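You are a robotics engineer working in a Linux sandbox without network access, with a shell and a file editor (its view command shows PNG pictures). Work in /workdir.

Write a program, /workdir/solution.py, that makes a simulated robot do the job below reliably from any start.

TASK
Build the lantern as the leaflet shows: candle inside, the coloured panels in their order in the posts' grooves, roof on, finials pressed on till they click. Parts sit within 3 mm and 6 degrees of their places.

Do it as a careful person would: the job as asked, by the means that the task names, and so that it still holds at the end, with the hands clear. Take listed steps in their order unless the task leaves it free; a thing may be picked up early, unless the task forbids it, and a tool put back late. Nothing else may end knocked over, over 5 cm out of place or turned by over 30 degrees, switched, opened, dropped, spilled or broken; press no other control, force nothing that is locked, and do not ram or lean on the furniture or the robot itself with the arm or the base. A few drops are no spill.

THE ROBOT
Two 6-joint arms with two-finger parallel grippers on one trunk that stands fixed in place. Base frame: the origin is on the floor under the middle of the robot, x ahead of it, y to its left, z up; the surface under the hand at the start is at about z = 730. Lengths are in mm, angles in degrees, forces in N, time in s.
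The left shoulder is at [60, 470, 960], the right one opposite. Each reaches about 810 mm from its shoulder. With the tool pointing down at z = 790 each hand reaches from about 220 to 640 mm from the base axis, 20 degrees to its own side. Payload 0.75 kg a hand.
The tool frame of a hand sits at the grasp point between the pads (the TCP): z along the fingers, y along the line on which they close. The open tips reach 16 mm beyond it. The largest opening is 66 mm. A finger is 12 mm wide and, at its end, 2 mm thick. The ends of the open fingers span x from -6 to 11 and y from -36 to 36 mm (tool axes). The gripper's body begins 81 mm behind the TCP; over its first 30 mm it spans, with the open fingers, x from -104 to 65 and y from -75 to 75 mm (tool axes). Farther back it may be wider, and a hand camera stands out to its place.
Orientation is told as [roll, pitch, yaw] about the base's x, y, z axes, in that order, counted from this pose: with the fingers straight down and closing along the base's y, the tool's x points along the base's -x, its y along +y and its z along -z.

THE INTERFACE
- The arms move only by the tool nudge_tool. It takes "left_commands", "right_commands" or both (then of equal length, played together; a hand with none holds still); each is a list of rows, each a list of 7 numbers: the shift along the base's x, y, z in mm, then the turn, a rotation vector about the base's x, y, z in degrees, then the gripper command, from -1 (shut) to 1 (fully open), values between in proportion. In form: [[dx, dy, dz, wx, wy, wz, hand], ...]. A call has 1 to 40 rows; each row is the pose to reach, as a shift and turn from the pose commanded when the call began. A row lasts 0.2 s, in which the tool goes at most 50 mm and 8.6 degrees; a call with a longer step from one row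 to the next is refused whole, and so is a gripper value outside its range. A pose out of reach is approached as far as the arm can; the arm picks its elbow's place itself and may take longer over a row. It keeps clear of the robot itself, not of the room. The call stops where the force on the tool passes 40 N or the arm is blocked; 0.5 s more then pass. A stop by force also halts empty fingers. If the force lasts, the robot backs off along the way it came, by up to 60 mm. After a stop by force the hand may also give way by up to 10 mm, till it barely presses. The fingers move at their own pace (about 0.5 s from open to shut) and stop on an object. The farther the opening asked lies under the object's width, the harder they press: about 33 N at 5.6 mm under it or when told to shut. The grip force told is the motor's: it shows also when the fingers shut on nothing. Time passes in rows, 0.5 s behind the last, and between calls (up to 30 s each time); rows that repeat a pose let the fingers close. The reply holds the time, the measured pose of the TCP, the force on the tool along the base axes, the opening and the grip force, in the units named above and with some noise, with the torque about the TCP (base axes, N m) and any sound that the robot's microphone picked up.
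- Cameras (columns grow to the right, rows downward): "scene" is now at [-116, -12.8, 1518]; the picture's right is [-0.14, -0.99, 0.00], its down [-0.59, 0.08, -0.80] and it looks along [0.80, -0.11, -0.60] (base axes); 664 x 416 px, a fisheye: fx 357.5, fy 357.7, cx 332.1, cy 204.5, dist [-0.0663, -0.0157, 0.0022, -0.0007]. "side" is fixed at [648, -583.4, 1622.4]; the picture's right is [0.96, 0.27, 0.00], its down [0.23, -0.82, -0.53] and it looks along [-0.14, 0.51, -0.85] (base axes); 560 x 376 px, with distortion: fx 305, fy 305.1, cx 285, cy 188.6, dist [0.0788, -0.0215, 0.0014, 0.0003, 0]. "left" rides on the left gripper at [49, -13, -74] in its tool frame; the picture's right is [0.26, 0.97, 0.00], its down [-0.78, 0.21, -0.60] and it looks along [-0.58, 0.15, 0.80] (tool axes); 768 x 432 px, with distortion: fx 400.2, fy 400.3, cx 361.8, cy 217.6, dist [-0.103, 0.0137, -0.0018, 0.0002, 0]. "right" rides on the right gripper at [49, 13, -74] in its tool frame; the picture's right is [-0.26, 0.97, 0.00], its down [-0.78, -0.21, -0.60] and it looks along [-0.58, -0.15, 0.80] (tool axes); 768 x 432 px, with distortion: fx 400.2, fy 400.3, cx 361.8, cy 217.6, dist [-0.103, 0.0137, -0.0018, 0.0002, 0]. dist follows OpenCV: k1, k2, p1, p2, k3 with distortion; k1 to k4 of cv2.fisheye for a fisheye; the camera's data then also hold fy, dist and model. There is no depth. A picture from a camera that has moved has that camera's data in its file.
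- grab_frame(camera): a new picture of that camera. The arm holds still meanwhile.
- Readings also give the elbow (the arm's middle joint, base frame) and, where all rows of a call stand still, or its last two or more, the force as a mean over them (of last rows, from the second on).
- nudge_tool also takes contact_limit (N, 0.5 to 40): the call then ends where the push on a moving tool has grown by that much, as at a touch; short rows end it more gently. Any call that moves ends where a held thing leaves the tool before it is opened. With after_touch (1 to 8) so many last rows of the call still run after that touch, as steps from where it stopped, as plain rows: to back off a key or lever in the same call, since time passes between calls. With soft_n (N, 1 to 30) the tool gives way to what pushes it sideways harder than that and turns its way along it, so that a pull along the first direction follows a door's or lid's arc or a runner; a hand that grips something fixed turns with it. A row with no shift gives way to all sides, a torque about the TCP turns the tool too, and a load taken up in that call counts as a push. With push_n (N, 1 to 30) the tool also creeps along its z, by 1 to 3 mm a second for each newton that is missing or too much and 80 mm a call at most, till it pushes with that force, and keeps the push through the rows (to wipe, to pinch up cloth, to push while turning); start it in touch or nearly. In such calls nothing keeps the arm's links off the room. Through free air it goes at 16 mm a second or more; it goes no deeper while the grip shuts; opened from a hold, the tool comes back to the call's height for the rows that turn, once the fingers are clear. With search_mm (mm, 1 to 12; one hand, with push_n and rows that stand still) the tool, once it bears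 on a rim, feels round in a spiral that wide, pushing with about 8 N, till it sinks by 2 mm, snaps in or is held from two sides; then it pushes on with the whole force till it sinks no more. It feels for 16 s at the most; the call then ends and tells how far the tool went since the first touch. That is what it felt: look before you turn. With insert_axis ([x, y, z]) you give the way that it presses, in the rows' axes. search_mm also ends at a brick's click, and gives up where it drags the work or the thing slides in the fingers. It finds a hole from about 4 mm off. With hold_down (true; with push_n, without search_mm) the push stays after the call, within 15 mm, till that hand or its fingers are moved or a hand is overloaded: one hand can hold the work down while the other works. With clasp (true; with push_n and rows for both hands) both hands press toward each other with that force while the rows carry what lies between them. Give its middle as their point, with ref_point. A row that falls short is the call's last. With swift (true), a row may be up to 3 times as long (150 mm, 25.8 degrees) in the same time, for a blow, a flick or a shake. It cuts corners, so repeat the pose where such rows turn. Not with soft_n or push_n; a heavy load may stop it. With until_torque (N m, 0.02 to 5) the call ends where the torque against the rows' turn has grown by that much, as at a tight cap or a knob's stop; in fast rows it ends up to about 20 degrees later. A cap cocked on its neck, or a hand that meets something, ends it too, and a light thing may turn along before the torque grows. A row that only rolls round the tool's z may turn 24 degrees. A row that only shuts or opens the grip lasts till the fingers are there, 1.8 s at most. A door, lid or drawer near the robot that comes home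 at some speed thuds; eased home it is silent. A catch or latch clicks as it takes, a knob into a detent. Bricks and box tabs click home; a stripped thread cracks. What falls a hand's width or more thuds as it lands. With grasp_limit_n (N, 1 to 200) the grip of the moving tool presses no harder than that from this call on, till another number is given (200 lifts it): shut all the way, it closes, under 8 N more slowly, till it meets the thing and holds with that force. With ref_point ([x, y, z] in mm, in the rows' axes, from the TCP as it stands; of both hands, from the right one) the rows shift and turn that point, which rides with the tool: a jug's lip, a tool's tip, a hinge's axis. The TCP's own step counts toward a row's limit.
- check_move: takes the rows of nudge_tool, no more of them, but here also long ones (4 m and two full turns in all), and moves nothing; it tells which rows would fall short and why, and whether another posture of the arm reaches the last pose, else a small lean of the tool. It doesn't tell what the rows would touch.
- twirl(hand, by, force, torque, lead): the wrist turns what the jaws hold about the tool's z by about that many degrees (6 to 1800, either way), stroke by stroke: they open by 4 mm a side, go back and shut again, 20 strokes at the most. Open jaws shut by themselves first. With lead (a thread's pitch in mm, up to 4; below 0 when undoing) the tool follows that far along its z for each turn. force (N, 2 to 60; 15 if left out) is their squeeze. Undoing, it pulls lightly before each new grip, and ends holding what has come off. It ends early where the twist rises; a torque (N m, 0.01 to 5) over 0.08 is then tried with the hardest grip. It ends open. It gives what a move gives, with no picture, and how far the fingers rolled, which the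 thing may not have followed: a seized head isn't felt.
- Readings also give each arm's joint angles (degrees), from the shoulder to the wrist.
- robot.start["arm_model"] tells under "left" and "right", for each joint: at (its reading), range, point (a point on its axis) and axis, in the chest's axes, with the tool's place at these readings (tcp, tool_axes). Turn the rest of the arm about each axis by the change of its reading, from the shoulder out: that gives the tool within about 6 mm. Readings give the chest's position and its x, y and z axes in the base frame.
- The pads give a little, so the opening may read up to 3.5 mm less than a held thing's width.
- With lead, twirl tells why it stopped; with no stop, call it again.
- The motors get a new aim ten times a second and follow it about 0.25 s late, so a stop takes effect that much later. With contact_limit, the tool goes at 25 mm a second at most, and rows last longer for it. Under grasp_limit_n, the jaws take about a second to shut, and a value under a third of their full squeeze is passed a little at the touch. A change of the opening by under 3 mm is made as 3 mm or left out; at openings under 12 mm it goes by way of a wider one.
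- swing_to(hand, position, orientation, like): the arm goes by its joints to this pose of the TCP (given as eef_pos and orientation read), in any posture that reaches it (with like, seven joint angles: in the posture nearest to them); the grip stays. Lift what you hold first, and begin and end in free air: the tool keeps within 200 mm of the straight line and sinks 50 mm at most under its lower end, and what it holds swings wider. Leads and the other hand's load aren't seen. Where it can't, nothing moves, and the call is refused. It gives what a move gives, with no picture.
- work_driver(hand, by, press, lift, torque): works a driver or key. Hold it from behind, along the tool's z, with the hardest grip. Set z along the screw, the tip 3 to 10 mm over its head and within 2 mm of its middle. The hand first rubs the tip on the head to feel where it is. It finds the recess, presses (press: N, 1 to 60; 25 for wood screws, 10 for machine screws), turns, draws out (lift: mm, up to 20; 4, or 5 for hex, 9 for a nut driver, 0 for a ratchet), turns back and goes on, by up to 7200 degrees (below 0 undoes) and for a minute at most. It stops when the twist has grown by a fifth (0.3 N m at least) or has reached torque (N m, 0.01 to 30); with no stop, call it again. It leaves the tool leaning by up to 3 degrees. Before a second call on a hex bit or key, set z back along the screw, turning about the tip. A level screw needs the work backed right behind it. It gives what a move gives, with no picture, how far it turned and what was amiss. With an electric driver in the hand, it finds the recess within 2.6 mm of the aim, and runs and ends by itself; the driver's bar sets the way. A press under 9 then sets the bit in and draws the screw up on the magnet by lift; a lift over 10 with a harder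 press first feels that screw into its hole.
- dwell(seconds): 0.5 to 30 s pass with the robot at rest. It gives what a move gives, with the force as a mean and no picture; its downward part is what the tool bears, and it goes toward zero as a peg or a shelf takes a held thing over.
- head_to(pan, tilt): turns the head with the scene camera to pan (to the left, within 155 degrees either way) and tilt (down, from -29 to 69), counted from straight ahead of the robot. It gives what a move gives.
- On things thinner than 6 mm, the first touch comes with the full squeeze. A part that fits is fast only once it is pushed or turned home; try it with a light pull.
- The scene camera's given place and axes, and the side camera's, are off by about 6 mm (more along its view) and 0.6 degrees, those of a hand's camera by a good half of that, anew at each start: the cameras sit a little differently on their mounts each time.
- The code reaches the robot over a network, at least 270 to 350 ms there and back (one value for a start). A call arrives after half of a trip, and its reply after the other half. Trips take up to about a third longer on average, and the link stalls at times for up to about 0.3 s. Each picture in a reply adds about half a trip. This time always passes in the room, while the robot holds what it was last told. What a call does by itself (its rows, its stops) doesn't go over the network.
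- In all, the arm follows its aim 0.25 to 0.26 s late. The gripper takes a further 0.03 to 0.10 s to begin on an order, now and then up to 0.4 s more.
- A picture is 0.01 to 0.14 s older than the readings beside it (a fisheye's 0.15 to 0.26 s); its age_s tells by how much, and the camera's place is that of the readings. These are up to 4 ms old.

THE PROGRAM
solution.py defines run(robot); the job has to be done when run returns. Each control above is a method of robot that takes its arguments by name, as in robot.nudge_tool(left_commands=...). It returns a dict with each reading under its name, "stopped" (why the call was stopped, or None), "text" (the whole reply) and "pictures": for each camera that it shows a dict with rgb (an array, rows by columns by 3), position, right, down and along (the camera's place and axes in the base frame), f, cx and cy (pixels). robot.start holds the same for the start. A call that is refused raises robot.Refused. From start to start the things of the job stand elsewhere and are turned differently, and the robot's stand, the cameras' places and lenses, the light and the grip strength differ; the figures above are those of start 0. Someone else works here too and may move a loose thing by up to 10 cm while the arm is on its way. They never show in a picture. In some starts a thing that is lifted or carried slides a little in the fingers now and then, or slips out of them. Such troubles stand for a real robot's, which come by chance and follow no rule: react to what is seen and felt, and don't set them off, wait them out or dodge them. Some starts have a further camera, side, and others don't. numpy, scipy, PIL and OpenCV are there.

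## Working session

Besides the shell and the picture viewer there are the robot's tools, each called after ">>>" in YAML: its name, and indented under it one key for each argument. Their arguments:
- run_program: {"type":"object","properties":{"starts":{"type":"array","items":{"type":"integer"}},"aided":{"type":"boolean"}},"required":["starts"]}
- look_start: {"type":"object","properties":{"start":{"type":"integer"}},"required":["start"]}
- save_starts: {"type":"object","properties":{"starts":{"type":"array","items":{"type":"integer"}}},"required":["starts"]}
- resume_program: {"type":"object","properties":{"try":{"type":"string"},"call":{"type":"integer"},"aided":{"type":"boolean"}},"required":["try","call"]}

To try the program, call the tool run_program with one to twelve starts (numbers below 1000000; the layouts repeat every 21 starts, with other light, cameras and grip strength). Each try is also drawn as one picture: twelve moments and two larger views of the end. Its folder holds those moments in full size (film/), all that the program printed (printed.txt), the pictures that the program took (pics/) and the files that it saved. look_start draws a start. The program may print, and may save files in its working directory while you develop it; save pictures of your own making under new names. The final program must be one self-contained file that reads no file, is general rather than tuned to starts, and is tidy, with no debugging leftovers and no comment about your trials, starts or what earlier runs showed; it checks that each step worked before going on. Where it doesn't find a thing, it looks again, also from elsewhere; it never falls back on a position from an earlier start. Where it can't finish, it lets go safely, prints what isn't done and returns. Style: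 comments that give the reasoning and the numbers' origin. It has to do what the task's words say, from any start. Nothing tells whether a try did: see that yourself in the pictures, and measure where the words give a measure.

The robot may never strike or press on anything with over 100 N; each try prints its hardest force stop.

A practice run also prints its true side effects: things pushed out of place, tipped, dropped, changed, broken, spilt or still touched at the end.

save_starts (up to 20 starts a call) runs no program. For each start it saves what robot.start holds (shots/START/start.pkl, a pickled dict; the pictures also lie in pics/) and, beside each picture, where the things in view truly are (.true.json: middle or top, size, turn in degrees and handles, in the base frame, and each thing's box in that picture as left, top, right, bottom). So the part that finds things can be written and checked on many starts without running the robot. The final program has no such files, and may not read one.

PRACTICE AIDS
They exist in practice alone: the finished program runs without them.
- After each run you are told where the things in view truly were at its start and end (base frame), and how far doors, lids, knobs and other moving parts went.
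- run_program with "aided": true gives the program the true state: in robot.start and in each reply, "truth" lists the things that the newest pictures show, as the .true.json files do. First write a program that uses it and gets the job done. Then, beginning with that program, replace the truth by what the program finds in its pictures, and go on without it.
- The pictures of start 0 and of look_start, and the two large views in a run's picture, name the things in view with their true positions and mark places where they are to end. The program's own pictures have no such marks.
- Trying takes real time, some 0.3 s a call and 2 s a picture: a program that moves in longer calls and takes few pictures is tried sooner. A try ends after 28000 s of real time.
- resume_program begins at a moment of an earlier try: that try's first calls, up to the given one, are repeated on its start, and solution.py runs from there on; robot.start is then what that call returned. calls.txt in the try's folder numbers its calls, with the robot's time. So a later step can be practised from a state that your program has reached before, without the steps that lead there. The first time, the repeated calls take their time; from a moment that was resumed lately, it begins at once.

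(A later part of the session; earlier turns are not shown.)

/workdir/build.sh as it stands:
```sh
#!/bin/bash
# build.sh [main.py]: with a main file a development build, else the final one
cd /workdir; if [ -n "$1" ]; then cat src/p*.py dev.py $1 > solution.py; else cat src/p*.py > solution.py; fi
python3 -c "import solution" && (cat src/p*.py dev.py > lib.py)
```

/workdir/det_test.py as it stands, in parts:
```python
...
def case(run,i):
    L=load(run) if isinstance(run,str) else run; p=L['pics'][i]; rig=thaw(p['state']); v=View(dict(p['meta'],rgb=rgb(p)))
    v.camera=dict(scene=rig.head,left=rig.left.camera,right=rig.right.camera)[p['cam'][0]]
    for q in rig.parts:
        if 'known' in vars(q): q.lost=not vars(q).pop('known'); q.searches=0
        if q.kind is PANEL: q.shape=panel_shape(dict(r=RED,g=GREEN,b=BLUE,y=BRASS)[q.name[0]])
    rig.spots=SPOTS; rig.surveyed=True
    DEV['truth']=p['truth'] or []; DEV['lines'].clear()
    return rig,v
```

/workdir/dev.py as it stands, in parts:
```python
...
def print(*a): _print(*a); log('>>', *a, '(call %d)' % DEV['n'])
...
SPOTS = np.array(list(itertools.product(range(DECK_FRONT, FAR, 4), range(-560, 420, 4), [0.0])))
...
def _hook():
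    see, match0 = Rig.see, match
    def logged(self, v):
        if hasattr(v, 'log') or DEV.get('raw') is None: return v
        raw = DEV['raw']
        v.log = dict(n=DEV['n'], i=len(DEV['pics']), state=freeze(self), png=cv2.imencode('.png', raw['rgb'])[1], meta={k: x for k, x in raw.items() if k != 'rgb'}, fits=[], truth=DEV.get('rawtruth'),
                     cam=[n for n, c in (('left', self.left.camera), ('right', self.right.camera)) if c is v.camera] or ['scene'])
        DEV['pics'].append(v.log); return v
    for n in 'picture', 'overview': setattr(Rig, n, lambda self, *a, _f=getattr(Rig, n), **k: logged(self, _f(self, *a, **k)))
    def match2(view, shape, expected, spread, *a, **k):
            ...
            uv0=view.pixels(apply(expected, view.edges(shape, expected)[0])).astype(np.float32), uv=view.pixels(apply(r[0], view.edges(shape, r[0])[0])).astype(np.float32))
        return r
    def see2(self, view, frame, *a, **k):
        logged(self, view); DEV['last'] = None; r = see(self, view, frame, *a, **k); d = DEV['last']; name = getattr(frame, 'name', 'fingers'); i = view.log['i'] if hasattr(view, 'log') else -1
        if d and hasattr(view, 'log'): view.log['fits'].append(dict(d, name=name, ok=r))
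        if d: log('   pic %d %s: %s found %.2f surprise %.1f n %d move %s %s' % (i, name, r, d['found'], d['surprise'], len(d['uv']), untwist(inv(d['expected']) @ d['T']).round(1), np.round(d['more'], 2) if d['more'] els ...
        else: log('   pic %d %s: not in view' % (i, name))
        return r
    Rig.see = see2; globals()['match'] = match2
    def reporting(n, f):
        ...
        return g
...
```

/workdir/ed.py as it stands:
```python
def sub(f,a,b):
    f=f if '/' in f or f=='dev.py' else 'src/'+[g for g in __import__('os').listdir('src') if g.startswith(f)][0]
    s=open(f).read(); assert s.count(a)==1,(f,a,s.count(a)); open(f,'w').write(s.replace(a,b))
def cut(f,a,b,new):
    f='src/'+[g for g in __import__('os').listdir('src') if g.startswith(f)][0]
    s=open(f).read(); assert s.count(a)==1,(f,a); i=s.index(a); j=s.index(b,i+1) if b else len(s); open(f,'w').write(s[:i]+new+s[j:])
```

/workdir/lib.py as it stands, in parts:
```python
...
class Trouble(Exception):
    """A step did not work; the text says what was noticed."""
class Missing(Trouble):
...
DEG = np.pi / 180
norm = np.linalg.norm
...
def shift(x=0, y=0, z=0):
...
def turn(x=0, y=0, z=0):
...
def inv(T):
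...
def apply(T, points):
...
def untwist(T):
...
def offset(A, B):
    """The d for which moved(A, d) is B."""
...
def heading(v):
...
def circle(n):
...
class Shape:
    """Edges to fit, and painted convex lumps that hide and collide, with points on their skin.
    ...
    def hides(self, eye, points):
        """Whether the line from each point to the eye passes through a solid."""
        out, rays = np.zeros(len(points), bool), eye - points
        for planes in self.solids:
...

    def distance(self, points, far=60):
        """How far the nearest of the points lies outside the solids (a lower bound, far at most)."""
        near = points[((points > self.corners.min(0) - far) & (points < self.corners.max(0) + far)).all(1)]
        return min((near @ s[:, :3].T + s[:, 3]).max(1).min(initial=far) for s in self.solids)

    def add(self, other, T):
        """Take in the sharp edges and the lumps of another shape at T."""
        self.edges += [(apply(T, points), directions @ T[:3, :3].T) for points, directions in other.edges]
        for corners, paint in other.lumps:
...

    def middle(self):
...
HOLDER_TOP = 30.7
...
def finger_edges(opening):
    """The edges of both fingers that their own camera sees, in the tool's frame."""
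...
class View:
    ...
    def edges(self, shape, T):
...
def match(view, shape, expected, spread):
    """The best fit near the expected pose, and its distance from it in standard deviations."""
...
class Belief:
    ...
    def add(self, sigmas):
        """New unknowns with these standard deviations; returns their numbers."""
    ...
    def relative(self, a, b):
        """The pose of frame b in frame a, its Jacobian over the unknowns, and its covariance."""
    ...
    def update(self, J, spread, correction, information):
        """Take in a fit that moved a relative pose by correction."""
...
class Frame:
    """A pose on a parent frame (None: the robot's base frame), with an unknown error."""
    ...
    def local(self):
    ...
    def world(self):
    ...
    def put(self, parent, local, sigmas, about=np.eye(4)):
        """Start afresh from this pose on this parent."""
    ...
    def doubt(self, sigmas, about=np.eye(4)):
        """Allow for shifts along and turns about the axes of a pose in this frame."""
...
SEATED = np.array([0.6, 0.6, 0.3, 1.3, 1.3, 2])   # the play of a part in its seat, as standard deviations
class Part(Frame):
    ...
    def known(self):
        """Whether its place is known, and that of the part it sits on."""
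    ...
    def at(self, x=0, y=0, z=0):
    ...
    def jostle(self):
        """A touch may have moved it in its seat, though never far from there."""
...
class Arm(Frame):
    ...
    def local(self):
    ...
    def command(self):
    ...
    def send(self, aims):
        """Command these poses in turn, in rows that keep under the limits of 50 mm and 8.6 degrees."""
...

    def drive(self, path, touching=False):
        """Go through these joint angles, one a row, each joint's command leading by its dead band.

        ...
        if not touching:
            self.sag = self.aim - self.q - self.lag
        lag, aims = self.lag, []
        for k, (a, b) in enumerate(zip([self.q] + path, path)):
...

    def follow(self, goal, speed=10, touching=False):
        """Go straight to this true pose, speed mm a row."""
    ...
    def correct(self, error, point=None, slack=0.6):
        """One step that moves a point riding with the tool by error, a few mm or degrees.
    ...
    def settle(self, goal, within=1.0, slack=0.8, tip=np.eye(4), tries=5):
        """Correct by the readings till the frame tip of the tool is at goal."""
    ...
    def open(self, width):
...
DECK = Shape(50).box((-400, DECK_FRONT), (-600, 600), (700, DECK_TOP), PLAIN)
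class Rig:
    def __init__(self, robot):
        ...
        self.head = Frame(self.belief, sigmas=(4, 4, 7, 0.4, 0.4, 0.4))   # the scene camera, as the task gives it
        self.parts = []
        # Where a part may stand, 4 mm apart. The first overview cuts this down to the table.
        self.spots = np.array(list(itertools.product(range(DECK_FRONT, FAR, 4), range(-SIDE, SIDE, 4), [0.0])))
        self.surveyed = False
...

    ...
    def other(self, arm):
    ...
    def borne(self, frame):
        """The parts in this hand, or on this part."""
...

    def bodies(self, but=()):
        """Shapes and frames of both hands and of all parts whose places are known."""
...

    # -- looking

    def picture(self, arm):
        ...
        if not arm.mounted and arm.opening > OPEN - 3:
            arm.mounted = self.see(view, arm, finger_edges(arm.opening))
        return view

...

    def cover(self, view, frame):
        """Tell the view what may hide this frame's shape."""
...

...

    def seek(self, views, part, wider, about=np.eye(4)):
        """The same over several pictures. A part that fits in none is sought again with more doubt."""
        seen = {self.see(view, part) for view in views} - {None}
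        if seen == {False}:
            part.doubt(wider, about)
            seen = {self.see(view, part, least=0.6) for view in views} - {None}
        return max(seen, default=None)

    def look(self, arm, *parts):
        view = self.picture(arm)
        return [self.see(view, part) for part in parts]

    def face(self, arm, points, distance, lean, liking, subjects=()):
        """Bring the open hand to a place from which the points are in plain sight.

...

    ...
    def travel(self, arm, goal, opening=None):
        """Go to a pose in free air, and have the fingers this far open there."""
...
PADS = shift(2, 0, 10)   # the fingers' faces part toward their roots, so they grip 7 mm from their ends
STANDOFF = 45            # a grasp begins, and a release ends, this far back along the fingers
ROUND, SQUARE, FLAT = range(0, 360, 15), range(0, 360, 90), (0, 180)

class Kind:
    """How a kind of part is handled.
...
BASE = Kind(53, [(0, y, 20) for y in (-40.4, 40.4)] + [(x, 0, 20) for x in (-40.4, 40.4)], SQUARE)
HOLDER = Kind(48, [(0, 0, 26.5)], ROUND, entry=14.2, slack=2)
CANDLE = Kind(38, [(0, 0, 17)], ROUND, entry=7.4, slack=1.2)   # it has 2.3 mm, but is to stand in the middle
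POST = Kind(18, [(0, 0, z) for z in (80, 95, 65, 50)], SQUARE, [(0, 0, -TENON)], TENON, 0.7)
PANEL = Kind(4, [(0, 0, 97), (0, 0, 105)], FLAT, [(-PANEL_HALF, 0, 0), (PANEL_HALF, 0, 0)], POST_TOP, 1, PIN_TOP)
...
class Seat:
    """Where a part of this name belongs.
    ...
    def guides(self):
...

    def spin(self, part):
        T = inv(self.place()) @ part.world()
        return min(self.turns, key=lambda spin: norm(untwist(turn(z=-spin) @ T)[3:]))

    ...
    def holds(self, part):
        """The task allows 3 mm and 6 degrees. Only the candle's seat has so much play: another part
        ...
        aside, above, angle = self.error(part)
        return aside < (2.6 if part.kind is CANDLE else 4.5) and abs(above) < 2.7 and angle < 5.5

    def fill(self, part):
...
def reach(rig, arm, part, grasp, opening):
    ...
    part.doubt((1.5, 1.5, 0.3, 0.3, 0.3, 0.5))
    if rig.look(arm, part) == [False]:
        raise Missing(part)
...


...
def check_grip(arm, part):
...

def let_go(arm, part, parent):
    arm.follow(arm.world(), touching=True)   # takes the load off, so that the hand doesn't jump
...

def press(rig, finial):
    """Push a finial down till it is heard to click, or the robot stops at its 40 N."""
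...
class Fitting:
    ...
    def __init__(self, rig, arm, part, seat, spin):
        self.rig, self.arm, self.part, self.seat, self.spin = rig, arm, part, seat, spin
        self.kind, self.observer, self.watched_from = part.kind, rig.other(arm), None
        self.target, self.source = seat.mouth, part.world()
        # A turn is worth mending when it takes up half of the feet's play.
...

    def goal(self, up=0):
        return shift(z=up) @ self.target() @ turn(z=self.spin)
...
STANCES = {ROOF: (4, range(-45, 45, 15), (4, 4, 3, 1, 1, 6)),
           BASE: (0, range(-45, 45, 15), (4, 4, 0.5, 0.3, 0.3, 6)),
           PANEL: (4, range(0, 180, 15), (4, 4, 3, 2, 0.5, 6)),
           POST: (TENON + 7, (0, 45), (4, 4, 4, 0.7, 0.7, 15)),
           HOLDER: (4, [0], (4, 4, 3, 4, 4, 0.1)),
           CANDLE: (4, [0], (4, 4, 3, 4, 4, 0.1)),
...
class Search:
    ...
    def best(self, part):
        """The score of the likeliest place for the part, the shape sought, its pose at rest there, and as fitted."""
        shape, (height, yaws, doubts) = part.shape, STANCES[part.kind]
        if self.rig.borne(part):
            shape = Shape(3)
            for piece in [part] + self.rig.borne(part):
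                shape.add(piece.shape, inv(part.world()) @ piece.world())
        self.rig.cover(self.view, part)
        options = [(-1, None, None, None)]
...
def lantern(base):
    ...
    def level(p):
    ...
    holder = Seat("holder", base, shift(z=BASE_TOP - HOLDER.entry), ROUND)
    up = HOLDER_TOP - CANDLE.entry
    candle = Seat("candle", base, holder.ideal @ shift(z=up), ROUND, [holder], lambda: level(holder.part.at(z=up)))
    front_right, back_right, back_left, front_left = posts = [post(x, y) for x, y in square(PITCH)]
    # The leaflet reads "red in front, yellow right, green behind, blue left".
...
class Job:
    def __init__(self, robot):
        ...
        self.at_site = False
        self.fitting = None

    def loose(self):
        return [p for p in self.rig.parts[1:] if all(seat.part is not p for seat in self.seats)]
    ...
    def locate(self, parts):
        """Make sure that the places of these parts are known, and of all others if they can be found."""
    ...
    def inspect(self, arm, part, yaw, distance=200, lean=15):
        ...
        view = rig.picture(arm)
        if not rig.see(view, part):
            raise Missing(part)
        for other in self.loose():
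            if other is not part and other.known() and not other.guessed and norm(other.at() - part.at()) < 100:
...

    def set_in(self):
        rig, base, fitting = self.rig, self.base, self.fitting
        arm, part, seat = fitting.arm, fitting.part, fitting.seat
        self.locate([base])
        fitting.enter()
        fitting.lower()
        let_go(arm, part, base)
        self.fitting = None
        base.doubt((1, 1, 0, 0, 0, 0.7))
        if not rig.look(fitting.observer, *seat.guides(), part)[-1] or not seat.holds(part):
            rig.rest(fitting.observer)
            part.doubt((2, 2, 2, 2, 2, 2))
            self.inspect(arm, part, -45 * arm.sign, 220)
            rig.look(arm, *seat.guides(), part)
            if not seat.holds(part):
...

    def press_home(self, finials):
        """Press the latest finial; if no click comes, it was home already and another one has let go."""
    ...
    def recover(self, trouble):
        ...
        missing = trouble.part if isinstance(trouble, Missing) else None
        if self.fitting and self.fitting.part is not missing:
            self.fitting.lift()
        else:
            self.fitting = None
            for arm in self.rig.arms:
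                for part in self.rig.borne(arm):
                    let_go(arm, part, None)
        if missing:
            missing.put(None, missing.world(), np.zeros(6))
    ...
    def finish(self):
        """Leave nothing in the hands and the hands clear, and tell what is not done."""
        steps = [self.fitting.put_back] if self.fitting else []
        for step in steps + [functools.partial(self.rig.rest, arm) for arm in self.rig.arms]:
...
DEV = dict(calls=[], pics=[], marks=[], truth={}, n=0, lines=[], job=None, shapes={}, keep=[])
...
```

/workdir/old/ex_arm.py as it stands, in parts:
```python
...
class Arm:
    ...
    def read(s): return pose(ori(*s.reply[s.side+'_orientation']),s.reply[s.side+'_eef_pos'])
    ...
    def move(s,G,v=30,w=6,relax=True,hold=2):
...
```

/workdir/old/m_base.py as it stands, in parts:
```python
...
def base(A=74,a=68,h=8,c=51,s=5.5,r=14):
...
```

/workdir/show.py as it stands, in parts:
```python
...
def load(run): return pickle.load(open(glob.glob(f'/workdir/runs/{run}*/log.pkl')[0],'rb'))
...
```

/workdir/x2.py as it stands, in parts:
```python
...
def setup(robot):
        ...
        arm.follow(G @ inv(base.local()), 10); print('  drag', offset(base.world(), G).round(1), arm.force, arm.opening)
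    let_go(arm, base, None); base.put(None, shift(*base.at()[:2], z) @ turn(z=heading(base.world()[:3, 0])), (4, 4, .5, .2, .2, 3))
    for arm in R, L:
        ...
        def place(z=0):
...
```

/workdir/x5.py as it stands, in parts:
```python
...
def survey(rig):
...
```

```bash
cd /workdir && cat > q.ed <<'E'
from ed import *
sub('p5','''        self.parts = []
''','''        self.parts = []
        self.whole = Frame(self.belief)   # a part with all that sits on it, taken as one thing
''')
sub('p5','''    # -- looking
''','''    def whole_shape(self, part):
        shape = Shape(3)
        for piece in [part] + self.borne(part):
            shape.add(piece.shape, inv(part.world()) @ piece.world())
        return shape

    # -- looking
''')
sub('p5','''            arm.mounted = self.see(view, arm, finger_edges(arm.opening))
''','''            self.cover(view, arm)
            arm.mounted = self.measure(view, arm, finger_edges(arm.opening), 0.5)
''')
cut('p5','    def cover(self, view, frame):','    def seek(','''    def cover(self, view, *frames):
        """Tell the view what may hide these frames' shapes."""
        eye = inv(view.camera.world())
        view.cover = [(s, eye @ f.world()) for s, f in self.bodies(frames)] + [(DECK, eye)]

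    def measure(self, view, frame, shape, least):
        """Fit a shape in the picture and learn from it, if at least this share of its edges is found."""
        if len(view.edges(shape, inv(view.camera.world()) @ frame.world())[0]) < 20:
            return None
        expected, J, spread = self.belief.relative(view.camera, frame)
        T, information, found, surprise = match(view, shape, expected, spread)
        if found < least or surprise > 5:
            return False
        self.belief.update(J, spread, untwist(inv(expected) @ T), information)
        return True

    def see(self, view, part, least=0.5):
        """Measure a part: True if it is there, False if not, None if it is out of sight.

        A strip of the base is easy to mistake, the lantern as a whole is not; so that is fitted
        first. Its parts have play, so it tells the base's place only to a millimetre."""
        seen = None
        if self.borne(part):
            self.whole.put(part, np.eye(4), (1, 1, 0.5, 0.5, 0.5, 0.7))
            self.cover(view, part, *self.borne(part))
            if not (seen := self.measure(view, self.whole, self.whole_shape(part), least - 0.1)):
                return seen
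        self.cover(view, part)
        return self.measure(view, part, part.shape, least) or seen or None if seen else self.measure(view, part, part.shape, least)

''')
sub('p5','''        return self.measure(view, part, part.shape, least) or seen or None if seen else self.measure(view, part, part.shape, least)
''','''        alone = self.measure(view, part, part.shape, least)
        return seen or alone
''')
sub('p7','''        shape, (height, yaws, doubts) = part.shape, STANCES[part.kind]
        if self.rig.borne(part):
            shape = Shape(3)
            for piece in [part] + self.rig.borne(part):
                shape.add(piece.shape, inv(part.world()) @ piece.world())
''','''        height, yaws, doubts = STANCES[part.kind]
        shape = self.rig.whole_shape(part) if self.rig.borne(part) else part.shape
''')
sub('dev.py','see, match0 = Rig.see, match','see, match0 = Rig.measure, match')
sub('dev.py',"name = getattr(frame, 'name', 'fingers')","name = getattr(frame, 'name', 'whole' if frame is self.whole else 'fingers')")
sub('dev.py','Rig.see = see2','Rig.measure = see2')
s=open('det_test.py').read().replace("    rig.spots=SPOTS","    if not hasattr(rig,'whole'): rig.whole=Frame(rig.belief)\n    rig.spots=SPOTS"); open('det_test.py','w').write(s)
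E
python3 q.ed && ./build.sh x0.py && cat > q3.py <<'E'
from det_test import *
import time
for run in sys.argv[1:]:
    L=load(run); out=[]
    for i,p in enumerate(L['pics']):
        if i%3 or not any(f['name']=='base' or 'post'==f['name'] for f in p['fits']): continue
        mk=[m['text'] for m in L['marks'] if m['n']<p['n']][-1]
        if not mk.startswith('set_in'): continue
        rig,v=case(L,i); base=rig.parts[0]
        if not rig.borne(base): continue
        base.doubt((1,1,0,0,0,.7)); t=time.process_time(); rig.whole.put(base,np.eye(4),(1,1,.5,.5,.5,.7)); rig.cover(v,base,*rig.borne(base)); sh=rig.whole_shape(base)
        e,J,S=rig.belief.relative(v.camera,rig.whole); T,I,f,s=match(v,sh,e,S); dt=time.process_time()-t
        bad=[]
        for d in (8,0,0),(0,8,0),(-6,-6,5):
            e2=T@shift(*d[:2])@turn(z=d[2]); T2,_,f2,s2=match(v,sh,e2,S); bad.append('%.2f/%.0f/%.0f'%(f2,s2,norm(untwist(inv(T)@T2))))
        print(i,mk[7:13],p['cam'][0][0],len(v.edges(sh,e)[0]),'f %.2f s %.1f'%(f,s),untwist(inv(e)@T).round(1)[[0,1,5]],'%.1fs'%dt,*bad)
E
python3 q3.py 030_start118 2>&1 | head -48
```

```text
21 candle r 663 f 0.89 s 0.7 [-0.1  0.3  0.1] 0.6s 0.89/5/0 0.89/5/1 0.89/7/0
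24 candle l 242 f 0.91 s 0.7 [ 0.2  0.3 -0.1] 0.4s 0.91/4/0 0.91/4/0 0.91/6/0
33 post l 412 f 0.77 s 1.0 [-0.1  1.2  0.1] 0.4s 0.78/4/0 0.78/4/0 0.76/6/0
36 post r 578 f 0.85 s 1.0 [-0.8 -1.9  0.2] 0.8s 0.85/4/0 0.85/4/0 0.85/6/0
39 post l 354 f 0.77 s 0.4 [ 0.   0.2 -0.1] 0.5s 0.77/4/0 0.76/4/0 0.77/6/0
42 post r 577 f 0.86 s 0.2 [ 0.1 -0.1  0. ] 0.6s 0.85/5/0 0.86/5/0 0.85/8/0
45 post l 364 f 0.78 s 0.3 [-0.3  0.1 -0.1] 0.5s 0.79/4/0 0.77/4/0 0.78/6/0
48 post r 574 f 0.86 s 0.2 [ 0.  -0.1  0. ] 0.5s 0.85/5/0 0.86/5/0 0.86/8/0
51 post l 354 f 0.71 s 1.0 [-0.2  0.3 -0.1] 0.4s 0.72/6/0 0.49/4/3 0.49/6/6
54 post r 477 f 0.90 s 0.3 [-0.1 -0.   0. ] 0.7s 0.90/4/0 0.90/5/0 0.92/6/1
57 post l 371 f 0.75 s 0.5 [-0.3  0.2 -0.1] 0.4s 0.76/5/0 0.74/5/0 0.34/4/6
60 post r 473 f 0.90 s 0.4 [-0.2 -0.   0. ] 0.6s 0.90/4/1 0.90/5/0 0.92/6/1
63 post l 395 f 0.76 s 0.8 [-0.5  0.  -0.1] 0.4s 0.75/5/0 0.75/5/0 0.34/4/5
66 post r 539 f 0.85 s 1.3 [-0.7  1.7 -0.8] 0.6s 0.85/5/0 0.85/4/0 0.85/6/0
72 post l 620 f 0.80 s 1.2 [ 0.6 -0.7 -0.2] 0.8s 0.80/4/0 0.80/4/0 0.80/6/0
75 post r 669 f 0.79 s 1.9 [-1.5  0.1  0.2] 0.8s 0.79/3/1 0.79/4/0 0.80/6/3
78 post l 656 f 0.76 s 1.6 [-0.5 -0.4 -0.1] 0.7s 0.76/5/0 0.76/5/0 0.74/6/0
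84 post r 792 f 0.80 s 1.0 [-0.1  0.6 -0. ] 1.0s 0.80/6/0 0.79/5/0 0.32/3/9
87 post l 521 f 0.81 s 0.7 [-0.2  0.   0.2] 0.8s 0.81/6/0 0.82/5/0 0.62/6/4
90 post r 1305 f 0.74 s 1.5 [-0.8  1.5  0.7] 1.3s 0.73/5/0 0.74/5/0 0.74/6/0
93 post r 1423 f 0.68 s 1.3 [ 0.9 -2.   0.2] 1.6s 0.67/4/0 0.69/4/1 0.67/6/0
96 post l 463 f 0.71 s 1.2 [-0.5 -0.9  0.2] 0.5s 0.70/5/0 0.71/5/0 0.70/7/0
99 post r 1303 f 0.76 s 1.2 [ 1.5 -1.3 -0.5] 1.4s 0.76/4/0 0.76/4/0 0.76/6/0
105 blue p l 1606 f 0.79 s 1.0 [-0.2  0.4 -0.1] 2.0s 0.79/6/0 0.79/5/0 0.79/8/0
108 blue p l 1480 f 0.80 s 1.5 [-1.1  0.2 -0.1] 1.6s 0.80/4/0 0.81/4/1 0.81/6/1
111 blue p l 1246 f 0.69 s 2.8 [-1.5  0.8 -0.4] 1.6s 0.68/4/0 0.70/4/2 0.65/6/1
117 green  l 1084 f 0.79 s 1.1 [-1.2  0.3 -0. ] 1.1s 0.79/5/0 0.78/5/0 0.51/4/6
120 green  l 1074 f 0.70 s 0.2 [ 0.   0.2 -0. ] 1.5s 0.71/4/0 0.71/4/0 0.70/6/0
123 green  l 986 f 0.64 s 0.7 [ 0.3  0.4 -0.2] 1.5s 0.63/4/0 0.63/4/0 0.67/5/2
129 yellow l 1392 f 0.69 s 0.3 [ 0.1  0.  -0.1] 2.0s 0.68/5/0 0.69/6/0 0.44/3/7
132 yellow l 983 f 0.70 s 0.4 [ 0.4  0.5 -0.2] 1.1s 0.70/4/0 0.70/4/0 0.70/6/0
135 yellow l 909 f 0.66 s 0.6 [ 0.7  0.6 -0.5] 1.5s 0.66/4/0 0.66/4/0 0.69/5/4
141 red pa l 1350 f 0.72 s 1.2 [-0.6  0.1 -0.1] 1.8s 0.72/5/0 0.72/6/0 0.44/6/5
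144 red pa l 667 f 0.62 s 2.8 [ 1.8  3.8 -1.3] 1.5s 0.61/4/0 0.59/4/1 0.43/4/9
147 red pa l 769 f 0.41 s 5.7 [ 5.1  0.3 -1.4] 1.1s 0.42/4/1 0.47/4/1 0.34/4/8
150 red pa l 925 f 0.31 s 2.9 [-0.7 -0.6 -0.7] 1.2s 0.42/5/9 0.37/4/6 0.31/3/8
156 red pa l 1169 f 0.55 s 1.0 [ 0.4 -0.7 -0.1] 2.0s 0.54/5/3 0.55/5/1 0.44/1/9
159 red pa l 916 f 0.39 s 2.2 [ 1.7 -0.4  1.6] 1.2s 0.38/4/0 0.34/3/4 0.34/3/7
162 red pa l 907 f 0.41 s 3.0 [ 1.9 -0.1  2. ] 1.2s 0.36/4/5 0.36/3/4 0.26/2/7
165 red pa l 862 f 0.42 s 2.3 [-0.4 -0.9  2.3] 1.3s 0.41/3/4 0.42/4/0 0.42/5/0
```

```bash
cd /workdir && cat > q.ed <<'E'
from ed import *
sub('p5','self.whole_shape(part), least - 0.1)','self.whole_shape(part), least)')
sub('p2','''"""Take in the sharp edges and the lumps of another shape at T."""
        self.edges += [(apply(T, points), directions @ T[:3, :3].T) for points, directions in other.edges]''','''"""Take in the lumps of another shape at T, and every second point of its sharp edges."""
        self.edges += [(apply(T, points[::2]), directions[::2] @ T[:3, :3].T) for points, directions in other.edges]''')
E
python3 q.ed && ./build.sh x0.py && cat > q4.py <<'E'
from det_test import *
import cProfile,pstats
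L=load('030_start118'); rig,v=case(L,141); base=rig.parts[0]; base.doubt((1,1,0,0,0,.7))
cProfile.run('rig.see(v,base)','/tmp/p'); pstats.Stats('/tmp/p').sort_stats('tottime').print_stats(7); print('\n'.join(DEV['lines']))
E
python3 q4.py | tail -18 | cut -c1-150
```

```text
         115814 function calls (115615 primitive calls) in 1.004 seconds

   Ordered by: internal time
   List reduced from 281 to 7 due to restriction <7>

   ncalls  tottime  percall  cumtime  percall filename:lineno(function)
    10814    0.463    0.000    0.463    0.000 {method 'reduce' of 'numpy.ufunc' objects}
      464    0.264    0.001    0.684    0.001 /workdir/lib.py:258(hides)
      5/4    0.021    0.004    0.098    0.025 /workdir/lib.py:466(ridge_maps)
       24    0.020    0.001    0.042    0.002 /workdir/lib.py:448(nearest_edges)
       24    0.015    0.001    0.032    0.001 /workdir/lib.py:517(mixup)
       72    0.015    0.000    0.016    0.000 /workdir/lib.py:519(<genexpr>)
     1503    0.012    0.000    0.012    0.000 {built-in method numpy.array}


   pic -1 whole: True found 0.72 surprise 1.1 n 680 move [-0.4  0.   0.6 -0.1 -0.2 -0. ] 
   pic -1 base: True found 0.82 surprise 0.6 n 160 move [ 0.3 -0.2  0.1 -0.  -0.   0. ] 
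```

```bash
cd /workdir && cat > q.ed <<'E'
from ed import *
cut('p2','        out, rays = np.zeros(len(points), bool), eye - points','    def distance(','''        out, points = np.zeros(len(points), bool), points.T.copy()
        for planes in self.solids:
            at_eye = planes[:, :3] @ eye[:, None] + planes[:, 3:]
            if at_eye.max() < 0:
                continue   # the camera's own housing
            at_point = planes[:, :3] @ points + planes[:, 3:]
            fall = at_point - at_eye
            # The solids are shrunk a little, so that they don't hide their own edges.
            t = (at_point + 0.15) / np.where(fall == 0, -1e-9, fall)
            out |= np.where(fall > 0, t, 0).max(0, initial=0) < np.where(fall > 0, 1, t).min(0, initial=1)
        return out

''')
sub('p2','return min((near @ s[:, :3].T + s[:, 3]).max(1).min(initial=far) for s in self.solids)','return min((s[:, :3] @ near.T + s[:, 3:]).max(0).min(initial=far) for s in self.solids)')
E
python3 q.ed && ./build.sh x0.py && python3 q4.py | tail -18 | cut -c1-150 | grep -v '^$'
```

```text
         116278 function calls (116079 primitive calls) in 0.844 seconds
   Ordered by: internal time
   List reduced from 282 to 7 due to restriction <7>
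   ncalls  tottime  percall  cumtime  percall filename:lineno(function)
      464    0.326    0.001    0.369    0.001 /workdir/lib.py:258(hides)
    10814    0.126    0.000    0.126    0.000 {method 'reduce' of 'numpy.ufunc' objects}
       24    0.038    0.002    0.079    0.003 /workdir/lib.py:450(nearest_edges)
      5/4    0.038    0.008    0.159    0.040 /workdir/lib.py:468(ridge_maps)
       24    0.033    0.001    0.060    0.003 /workdir/lib.py:519(mixup)
      120    0.024    0.000    0.024    0.000 {remap}
   pic -1 whole: True found 0.72 surprise 1.1 n 680 move [-0.4  0.   0.6 -0.1 -0.2 -0. ] 
   pic -1 base: True found 0.82 surprise 0.6 n 160 move [ 0.3 -0.2  0.1 -0.  -0.   0. ] 
```

```bash
cd /workdir && cat > q.ed <<'E'
from ed import *
cut('p5','    def seek(','    def look(','''    def seek(self, views, part, wider, about=np.eye(4)):
        """The same over several pictures. A part that fits in none is sought again with more doubt."""
        seen = {self.see(view, part) for view in views} - {None}
        if seen == {False}:
            before = self.belief.P.copy()
            part.doubt(wider, about)
            seen = {self.see(view, part, least=0.6) for view in views} - {None}
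            if True not in seen:
                self.belief.P = before
        return max(seen, default=None)

''')
cut('p5','    def look(self, arm, *parts):','    def face(','')
sub('p4','''    def drive(self, path, touching=False):''','''    def hang(self):
        """Note the sag, while nothing holds the hand up."""
        self.sag = self.aim - self.q - self.lag

    def drive(self, path, touching=False):''')
sub('p4','''            self.sag = self.aim - self.q - self.lag
        lag, aims''','''            self.hang()
        lag, aims''')
sub('p6','''    if rig.look(arm, part) == [False]:''','''    if rig.seek([rig.picture(arm)], part, (3, 3, 2, 1, 1, 2)) is False:''')
sub('p6','''CANDLE = Kind(38, [(0, 0, 17)], ROUND, entry=7.4, slack=1.2)   # it has 2.3 mm, but is to stand in the middle''','''CANDLE = Kind(38, [(0, 0, 17)], ROUND, entry=7.4, slack=1.2)   # 2.3 mm in the holder, which may be 1 mm off''')
sub('p6','''    def spin(self, part):
        T = inv(self.place())''','''    def survey(self, rig, views):
        """Measure the guides. The base slides at 4 N, so it may have been pushed a centimetre or two."""
        seen = [rig.seek(views, self.base, (8, 8, 0.3, 0, 0, 4))]
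        seen += [rig.seek(views, guide, 1.5 * SEATED) for guide in self.guides()[1:]]
        if seen[0] is False and not any(seen):
            raise Missing(self.base)

    def spin(self, part):
        T = inv(self.place())''')
sub('p6','(2.6 if part.kind is CANDLE else 4.5)','(2 if part.kind is CANDLE else 4.5)')
cut('p6','def let_go(','def press(','''def let_go(arm, part, parent=None, fall=0):
    """Open the fingers and draw them back; the part is then expected so much lower."""
    arm.follow(arm.world(), touching=True)   # takes the load off, so that the hand doesn't jump
    rest = shift(z=-fall) @ part.world()
    part.put(parent, inv(parent.world()) @ rest if parent else rest, (1, 1, 1.5 + fall / 3, 1.5, 1.5, 1.5))
    arm.open(part.kind.opening - 4)
    arm.follow(arm.world() @ shift(z=-STANDOFF), 6, touching=True)


''')
cut('p6','    def goal(self, up=0):',None,'''    def held(self):
        return self.part.parent is self.arm

    def goal(self, up=0):
        return shift(z=up) @ self.target() @ turn(z=self.spin)

    def tool(self, up):
        return self.goal(up) @ inv(self.part.local())

    def feet(self):
        """How far each foot is from its place in the seat."""
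        return apply(self.part.world(), self.kind.feet) - apply(self.goal(), self.kind.feet)

    def height(self):
        return self.feet()[:, 2].max()

    def aside(self):
        return norm(self.feet()[:, :2], axis=1).max()

    def watch(self, heights, across=False):
        """Bring the free hand, on its own side, to where it sees the feet's way at these heights.

        A picture tells little along its line of sight; a second one across the first mends that."""
        sign, last = self.observer.sign, heading(-self.observer.world()[:3, 0])

        def liking(yaw):
            wish = 3 * abs(np.cos((yaw - last) * DEG)) if across else abs(yaw + 50 * sign) / 60
            return wish + max(0, abs(yaw + 85 * sign) - 55) / 5

        marks = np.vstack([apply(self.goal(up), self.kind.feet + aside) for up in heights for aside in 6 * circle(4)])
        self.rig.face(self.observer, marks, 230, 25, liking, [self.part, self.seat.base])

    def look(self, touched=False):
        """Measure the part against its guides. It may have slid along the pads or turned on them."""
        rig, part, pads = self.rig, self.part, inv(self.part.local()) @ PADS
        check_grip(self.arm, part)
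        part.doubt(np.array((0.5, 0.1, 0.5, 0.3, 0.5, 0.1)) * (3 if touched else 1), pads)
        if touched:
            self.seat.base.doubt(NUDGED)
            for guide in self.seat.guides()[1:]:
                guide.jostle()
        # A hand sees its own panel only edge on.
        views = [rig.picture(arm) for arm in (self.observer, self.arm)[:1 if self.kind is PANEL else 2]]
        self.seat.survey(rig, views)
        if not any(rig.seek(views, part, k * np.array((5, 0.5, 5, 2, 6, 1)), pads) for k in (1, 2)):
            raise Trouble(f"the {part.name} is not seen in the fingers")

    def steer(self, down, line=None):
        """One step onto the upright line through the seat, or another pose, and down. Tells how far down it got."""
        error, before = offset(self.part.world(), self.goal() if line is None else line), self.height()
        error[2] = -down
        self.arm.correct(error, (self.arm.read @ self.part.local())[:3, 3], self.angle)
        went = before - self.height()
        if went > 0.7 * down > 0:
            self.arm.hang()
        return went

    def aim(self, up):
        """Steer till the feet are over their places, at this height."""
        for _ in range(12):
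            above = self.height() - up
            if self.aside() < 0.55 * min(self.kind.slack, 1.6) and above < 1:
                break
            self.steer(np.clip(above, -1, max(1.5, above / 2)))

    def lift(self):
        """Straight up, out of the rack or the lantern, in steps, since the arm strays on a long move."""
        start = self.part.world()
        rise = max(self.kind.clear + 10 - self.feet()[:, 2].min(), 5) if self.aside() < 60 else 32
        for _ in range(20):
            if rise > 3:
                rise += self.steer(-min(rise, 12), start)
        check_grip(self.arm, self.part)

    def put_back(self):
        """Return the part to where it stood."""
        tool = self.source @ inv(self.part.local())
        self.rig.travel(self.arm, shift(z=30) @ tool)
        for up in 15, 2:
            self.arm.follow(shift(z=up) @ tool, 4)
            self.arm.settle(shift(z=up) @ tool)
        let_go(self.arm, self.part)

    def hover(self):
        """Come to 4 mm above everything, always from above, so that the joints' friction is known."""
        up = self.kind.clear
        self.arm.follow(self.tool(up + 10), 5)
        self.arm.settle(self.goal(up + 10), 1.5, tip=self.part.local())
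        self.arm.follow(self.tool(up + 4), 3)
        self.look()

    def rub(self):
        """Spirals on the rim, each centred anew, since the soft wrist lets the tenon drift."""
        for radius in 2, 3, 3, 4:
            if self.height() < self.kind.entry - 2.5:
                break
            centre = shift(*-self.feet()[0, :2], -0.5) @ self.arm.command()
            self.arm.send([shift(*radius * (1 - k / 20) * circle(8)[k % 8]) @ centre for k in range(21)])

    def peck(self, level):
        """Aim, go down till the feet are past this height or the hand leans on them with a few newtons, and tell which."""
        self.aim(level + 2.5)
        unspent = 0
        while unspent < 4 and self.height() > level - 4:
            unspent += 3 - min(self.steer(3), 3)
        if self.kind is POST:
            self.rub()
        self.look(touched=level == self.kind.entry)
        return self.height() < level - 2 and self.aside() < 4

    def enter(self):
        """Get the feet into their guides; those of a panel have to pass between the pins first."""
        kind, self.target = self.kind, self.seat.mouth
        mouth = kind.entry + 3, kind.entry + 15
        self.rig.travel(self.arm, self.tool(kind.clear + 20))
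        self.watch(mouth)
        for _ in range(8):
            self.look(touched=True)
            self.hover()
            if kind.slack <= 1:
                self.watch(mouth, across=True)
                self.look()
            if all(self.peck(level) for level in sorted({kind.clear, kind.entry}, reverse=True)):
                return
            self.lift()
        raise Trouble(f"the {self.part.name} did not go in")

    def slide(self, level):
        """Down the seat's own line to this height; following a post that gives way would push it over."""
        self.target, looked, stalls = self.seat.place, self.height(), 0
        while self.height() > level and stalls < 3:
            stride = np.clip(self.height() / 3, 3, 9)
            stalled = self.steer(stride) < 0.35 * stride
            if stalled or looked - self.height() > 25:
                self.look(touched=True)
                looked = self.height()
            stalls += stalled
        if self.height() > max(level, self.kind.entry / 2):
            raise Trouble(f"the {self.part.name} sticks")

    def lower(self):
        """Take the part down and let it go. That is done too if it sticks more than half way in:
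        pulling would take its guides along, while unloaded it slides home or can be taken anew."""
        if self.kind is PANEL:
            self.slide(self.kind.entry - 25)
            self.watch((3, self.kind.entry / 2))
            self.look()
            self.slide(9)   # it slides the rest by itself; a push near the posts' feet would tilt them far
        else:
            self.slide(4)
            if self.kind in (HOLDER, CANDLE):   # these have play, and are to stand in the middle
                self.look()
                self.aim(1)
            elif self.height() <= 4:
                self.steer(self.height() + 2)
        let_go(self.arm, self.part, self.seat.base, max(self.height(), 0))
        self.seat.base.doubt(NUDGED)

    def sits(self, arm):
        """Whether this hand's camera shows the part in its seat; None if it doesn't show the part."""
        views = [self.rig.picture(arm)]
        self.seat.survey(self.rig, views)
        return self.seat.holds(self.part) if self.rig.seek(views, self.part, np.full(6, 3)) else None

    def check(self):
        """Make sure that the part sits right, with a second look from close by before that is denied."""
        if self.sits(self.observer):
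            return
        self.rig.rest(self.observer)
        self.part.doubt(np.full(6, 2))
        self.rig.face(self.arm, self.part.at(*self.part.shape.middle()), 220, 15,
                      lambda yaw: abs(yaw + 45 * self.arm.sign) / 30, [self.part])
        if (sits := self.sits(self.arm)) is None:
            raise Missing(self.part)
        if not sits:
            raise Askew(f"the {self.part.name} does not sit right")


''')
sub('p6','''        self.kind, self.observer, self.watched_from = part.kind, rig.other(arm), None
''','''        self.kind, self.observer = part.kind, rig.other(arm)
''')
sub('p6','''ROUND, SQUARE, FLAT =''','''NUDGED = 1, 1, 0, 0, 0, 0.7   # how far the base may slide and turn at a touch
ROUND, SQUARE, FLAT =''')
sub('p6','''        if (sits := self.sits(self.arm)) is None:
            raise Missing(self.part)
        if not sits:
            raise Askew(f"the {self.part.name} does not sit right")
''','''        if (sits := self.sits(self.arm)) is None:
            raise Missing(self.part)
        return sits
''')
sub('p6','''        """Make sure that the part sits right, with a second look from close by before that is denied."""
        if self.sits(self.observer):
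            return
''','''        """Whether the part sits right, with a second look from close by before that is denied."""
        if self.sits(self.observer):
            return True
''')
cut('p8','    def set_in(self):','    def press_home','''    def set_in(self):
        fitting = self.fitting
        self.locate([self.base])
        if fitting.held():
            fitting.enter()
            fitting.lower()
        sits, self.fitting = fitting.check(), None
        if not sits:
            raise Trouble(f"the {fitting.part.name} does not sit right")
        fitting.seat.fill(fitting.part)
        self.latest = fitting.part
        self.rig.rest(fitting.arm, fitting.observer)

''')
sub('p8','''        if self.fitting and self.fitting.part is not missing:
            self.fitting.lift()
        else:
            self.fitting = None
            for arm in self.rig.arms:
                for part in self.rig.borne(arm):
                    let_go(arm, part, None)
''','''        if not self.fitting or self.fitting.part is missing:
            self.fitting = None
            for arm in self.rig.arms:
                for part in self.rig.borne(arm):
                    let_go(arm, part)
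        elif self.fitting.held():
            self.fitting.lift()
''')
sub('p8','let_go(arm, base, None)','let_go(arm, base)')
sub('p8','[self.fitting.put_back] if self.fitting else []','[self.fitting.put_back] if self.fitting and self.fitting.held() else []')
sub('p8','''        self.fitting = None

    def loose''','''        self.fitting = None   # the part that is being set in
        self.latest = None    # the one set in last

    def loose''')
sub('p8','''    up = HOLDER_TOP - CANDLE.entry
    candle = Seat("candle", base, holder.ideal @ shift(z=up), ROUND, [holder], lambda: level(holder.part.at(z=up)))
''','''    candle = Seat("candle", base, holder.ideal @ shift(z=HOLDER_TOP - CANDLE.entry), ROUND, [holder])
''')
sub('p8','''        if not rig.see(view, part):
            raise Missing(part)
        for other''','''        if not rig.seek([view], part, (5, 5, 3, 1, 1, 4)):
            raise Missing(part)
        for other''')
E
python3 q.ed && grep -n 'rig.look\|watched_from' src/*.py; ./build.sh x0.py && echo ok; cat x0.py x2.py | head -20
```

```text
ok
from scipy.optimize import linear_sum_assignment
def setup(robot):
    rig = Rig(robot); S = {'lantern base': (BASE, base_shape), 'candle holder': (HOLDER, holder_shape), 'battery candle': (CANDLE, candle_shape), 'grooved post': (POST, post_shape), 'domed roof': (ROOF, roof_shape), 'brass finial': (FINIAL, finial_shape)}
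    L, R = rig.arms
    for arm in rig.arms: rig.rest(arm)
    rig.call('head_to', pan=0, tilt=46); robot.grab_frame(camera='scene')
    for t in DEV['truth']:
        kind, sh = (S[t['name']][0], S[t['name']][1]()) if t['name'] in S else (PANEL, panel_shape(dict(red=RED, green=GREEN, blue=BLUE, yellow=BRASS)[t['name'].split()[0]]))
        name = t['name'].split()[0 if kind is PANEL else -1]; name += str(sum(p.name.startswith(name) for p in rig.parts))
        p = Part(rig.belief, name, kind, sh); T = true_pose(t)
        if 'base' in t['name']: T = shift(*T[:3, 3]) @ turn(z=(t['yaw'] + 45) % 90 - 45)
        p.put(None, T, (3, 3, 1, 2, .3, 2) if kind is PANEL else (3, 3, 2, 4, 4, 2) if kind in (HOLDER, CANDLE) else (3, 3, 1, .3, .3, 2)); p.known = True; rig.parts.append(p)
    base = named(rig, 'base')[0]
    for k, yaw in enumerate((15, 45)):
        rig.travel(R, rig.viewpoint(R, base.at(z=22), 260 - 50 * k, 10, lambda y: abs(y - yaw) / 30, [base]), OPEN)
        v = rig.picture(R); rig.see(v, R, finger_edges(R.opening)); rig.see(v, base)
    z = base.at()[2]; goal = shift(315, -12, z)
    cost, arm, grasp, _ = plan_grasp(rig, base, Seat(lambda: goal, [0], []))
    print('  plan base', arm.side, cost, (grasp @ PADS)[:3, 3], tilt(grasp @ DOWN), heading(-grasp[:3, 0]))
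    start = base.world(); grip(rig, arm, base, grasp); print('  opening', arm.opening)
```

```bash
cd /workdir && python3 - <<'E'
from ed import *
sub('p6','0.55 * min(self.kind.slack, 1.6)','0.55 * self.kind.slack')
sub('p6','entry=14.2, slack=2)','entry=14.2, slack=1.5)')
E
./build.sh x0.py
```

```text
(no output)
```

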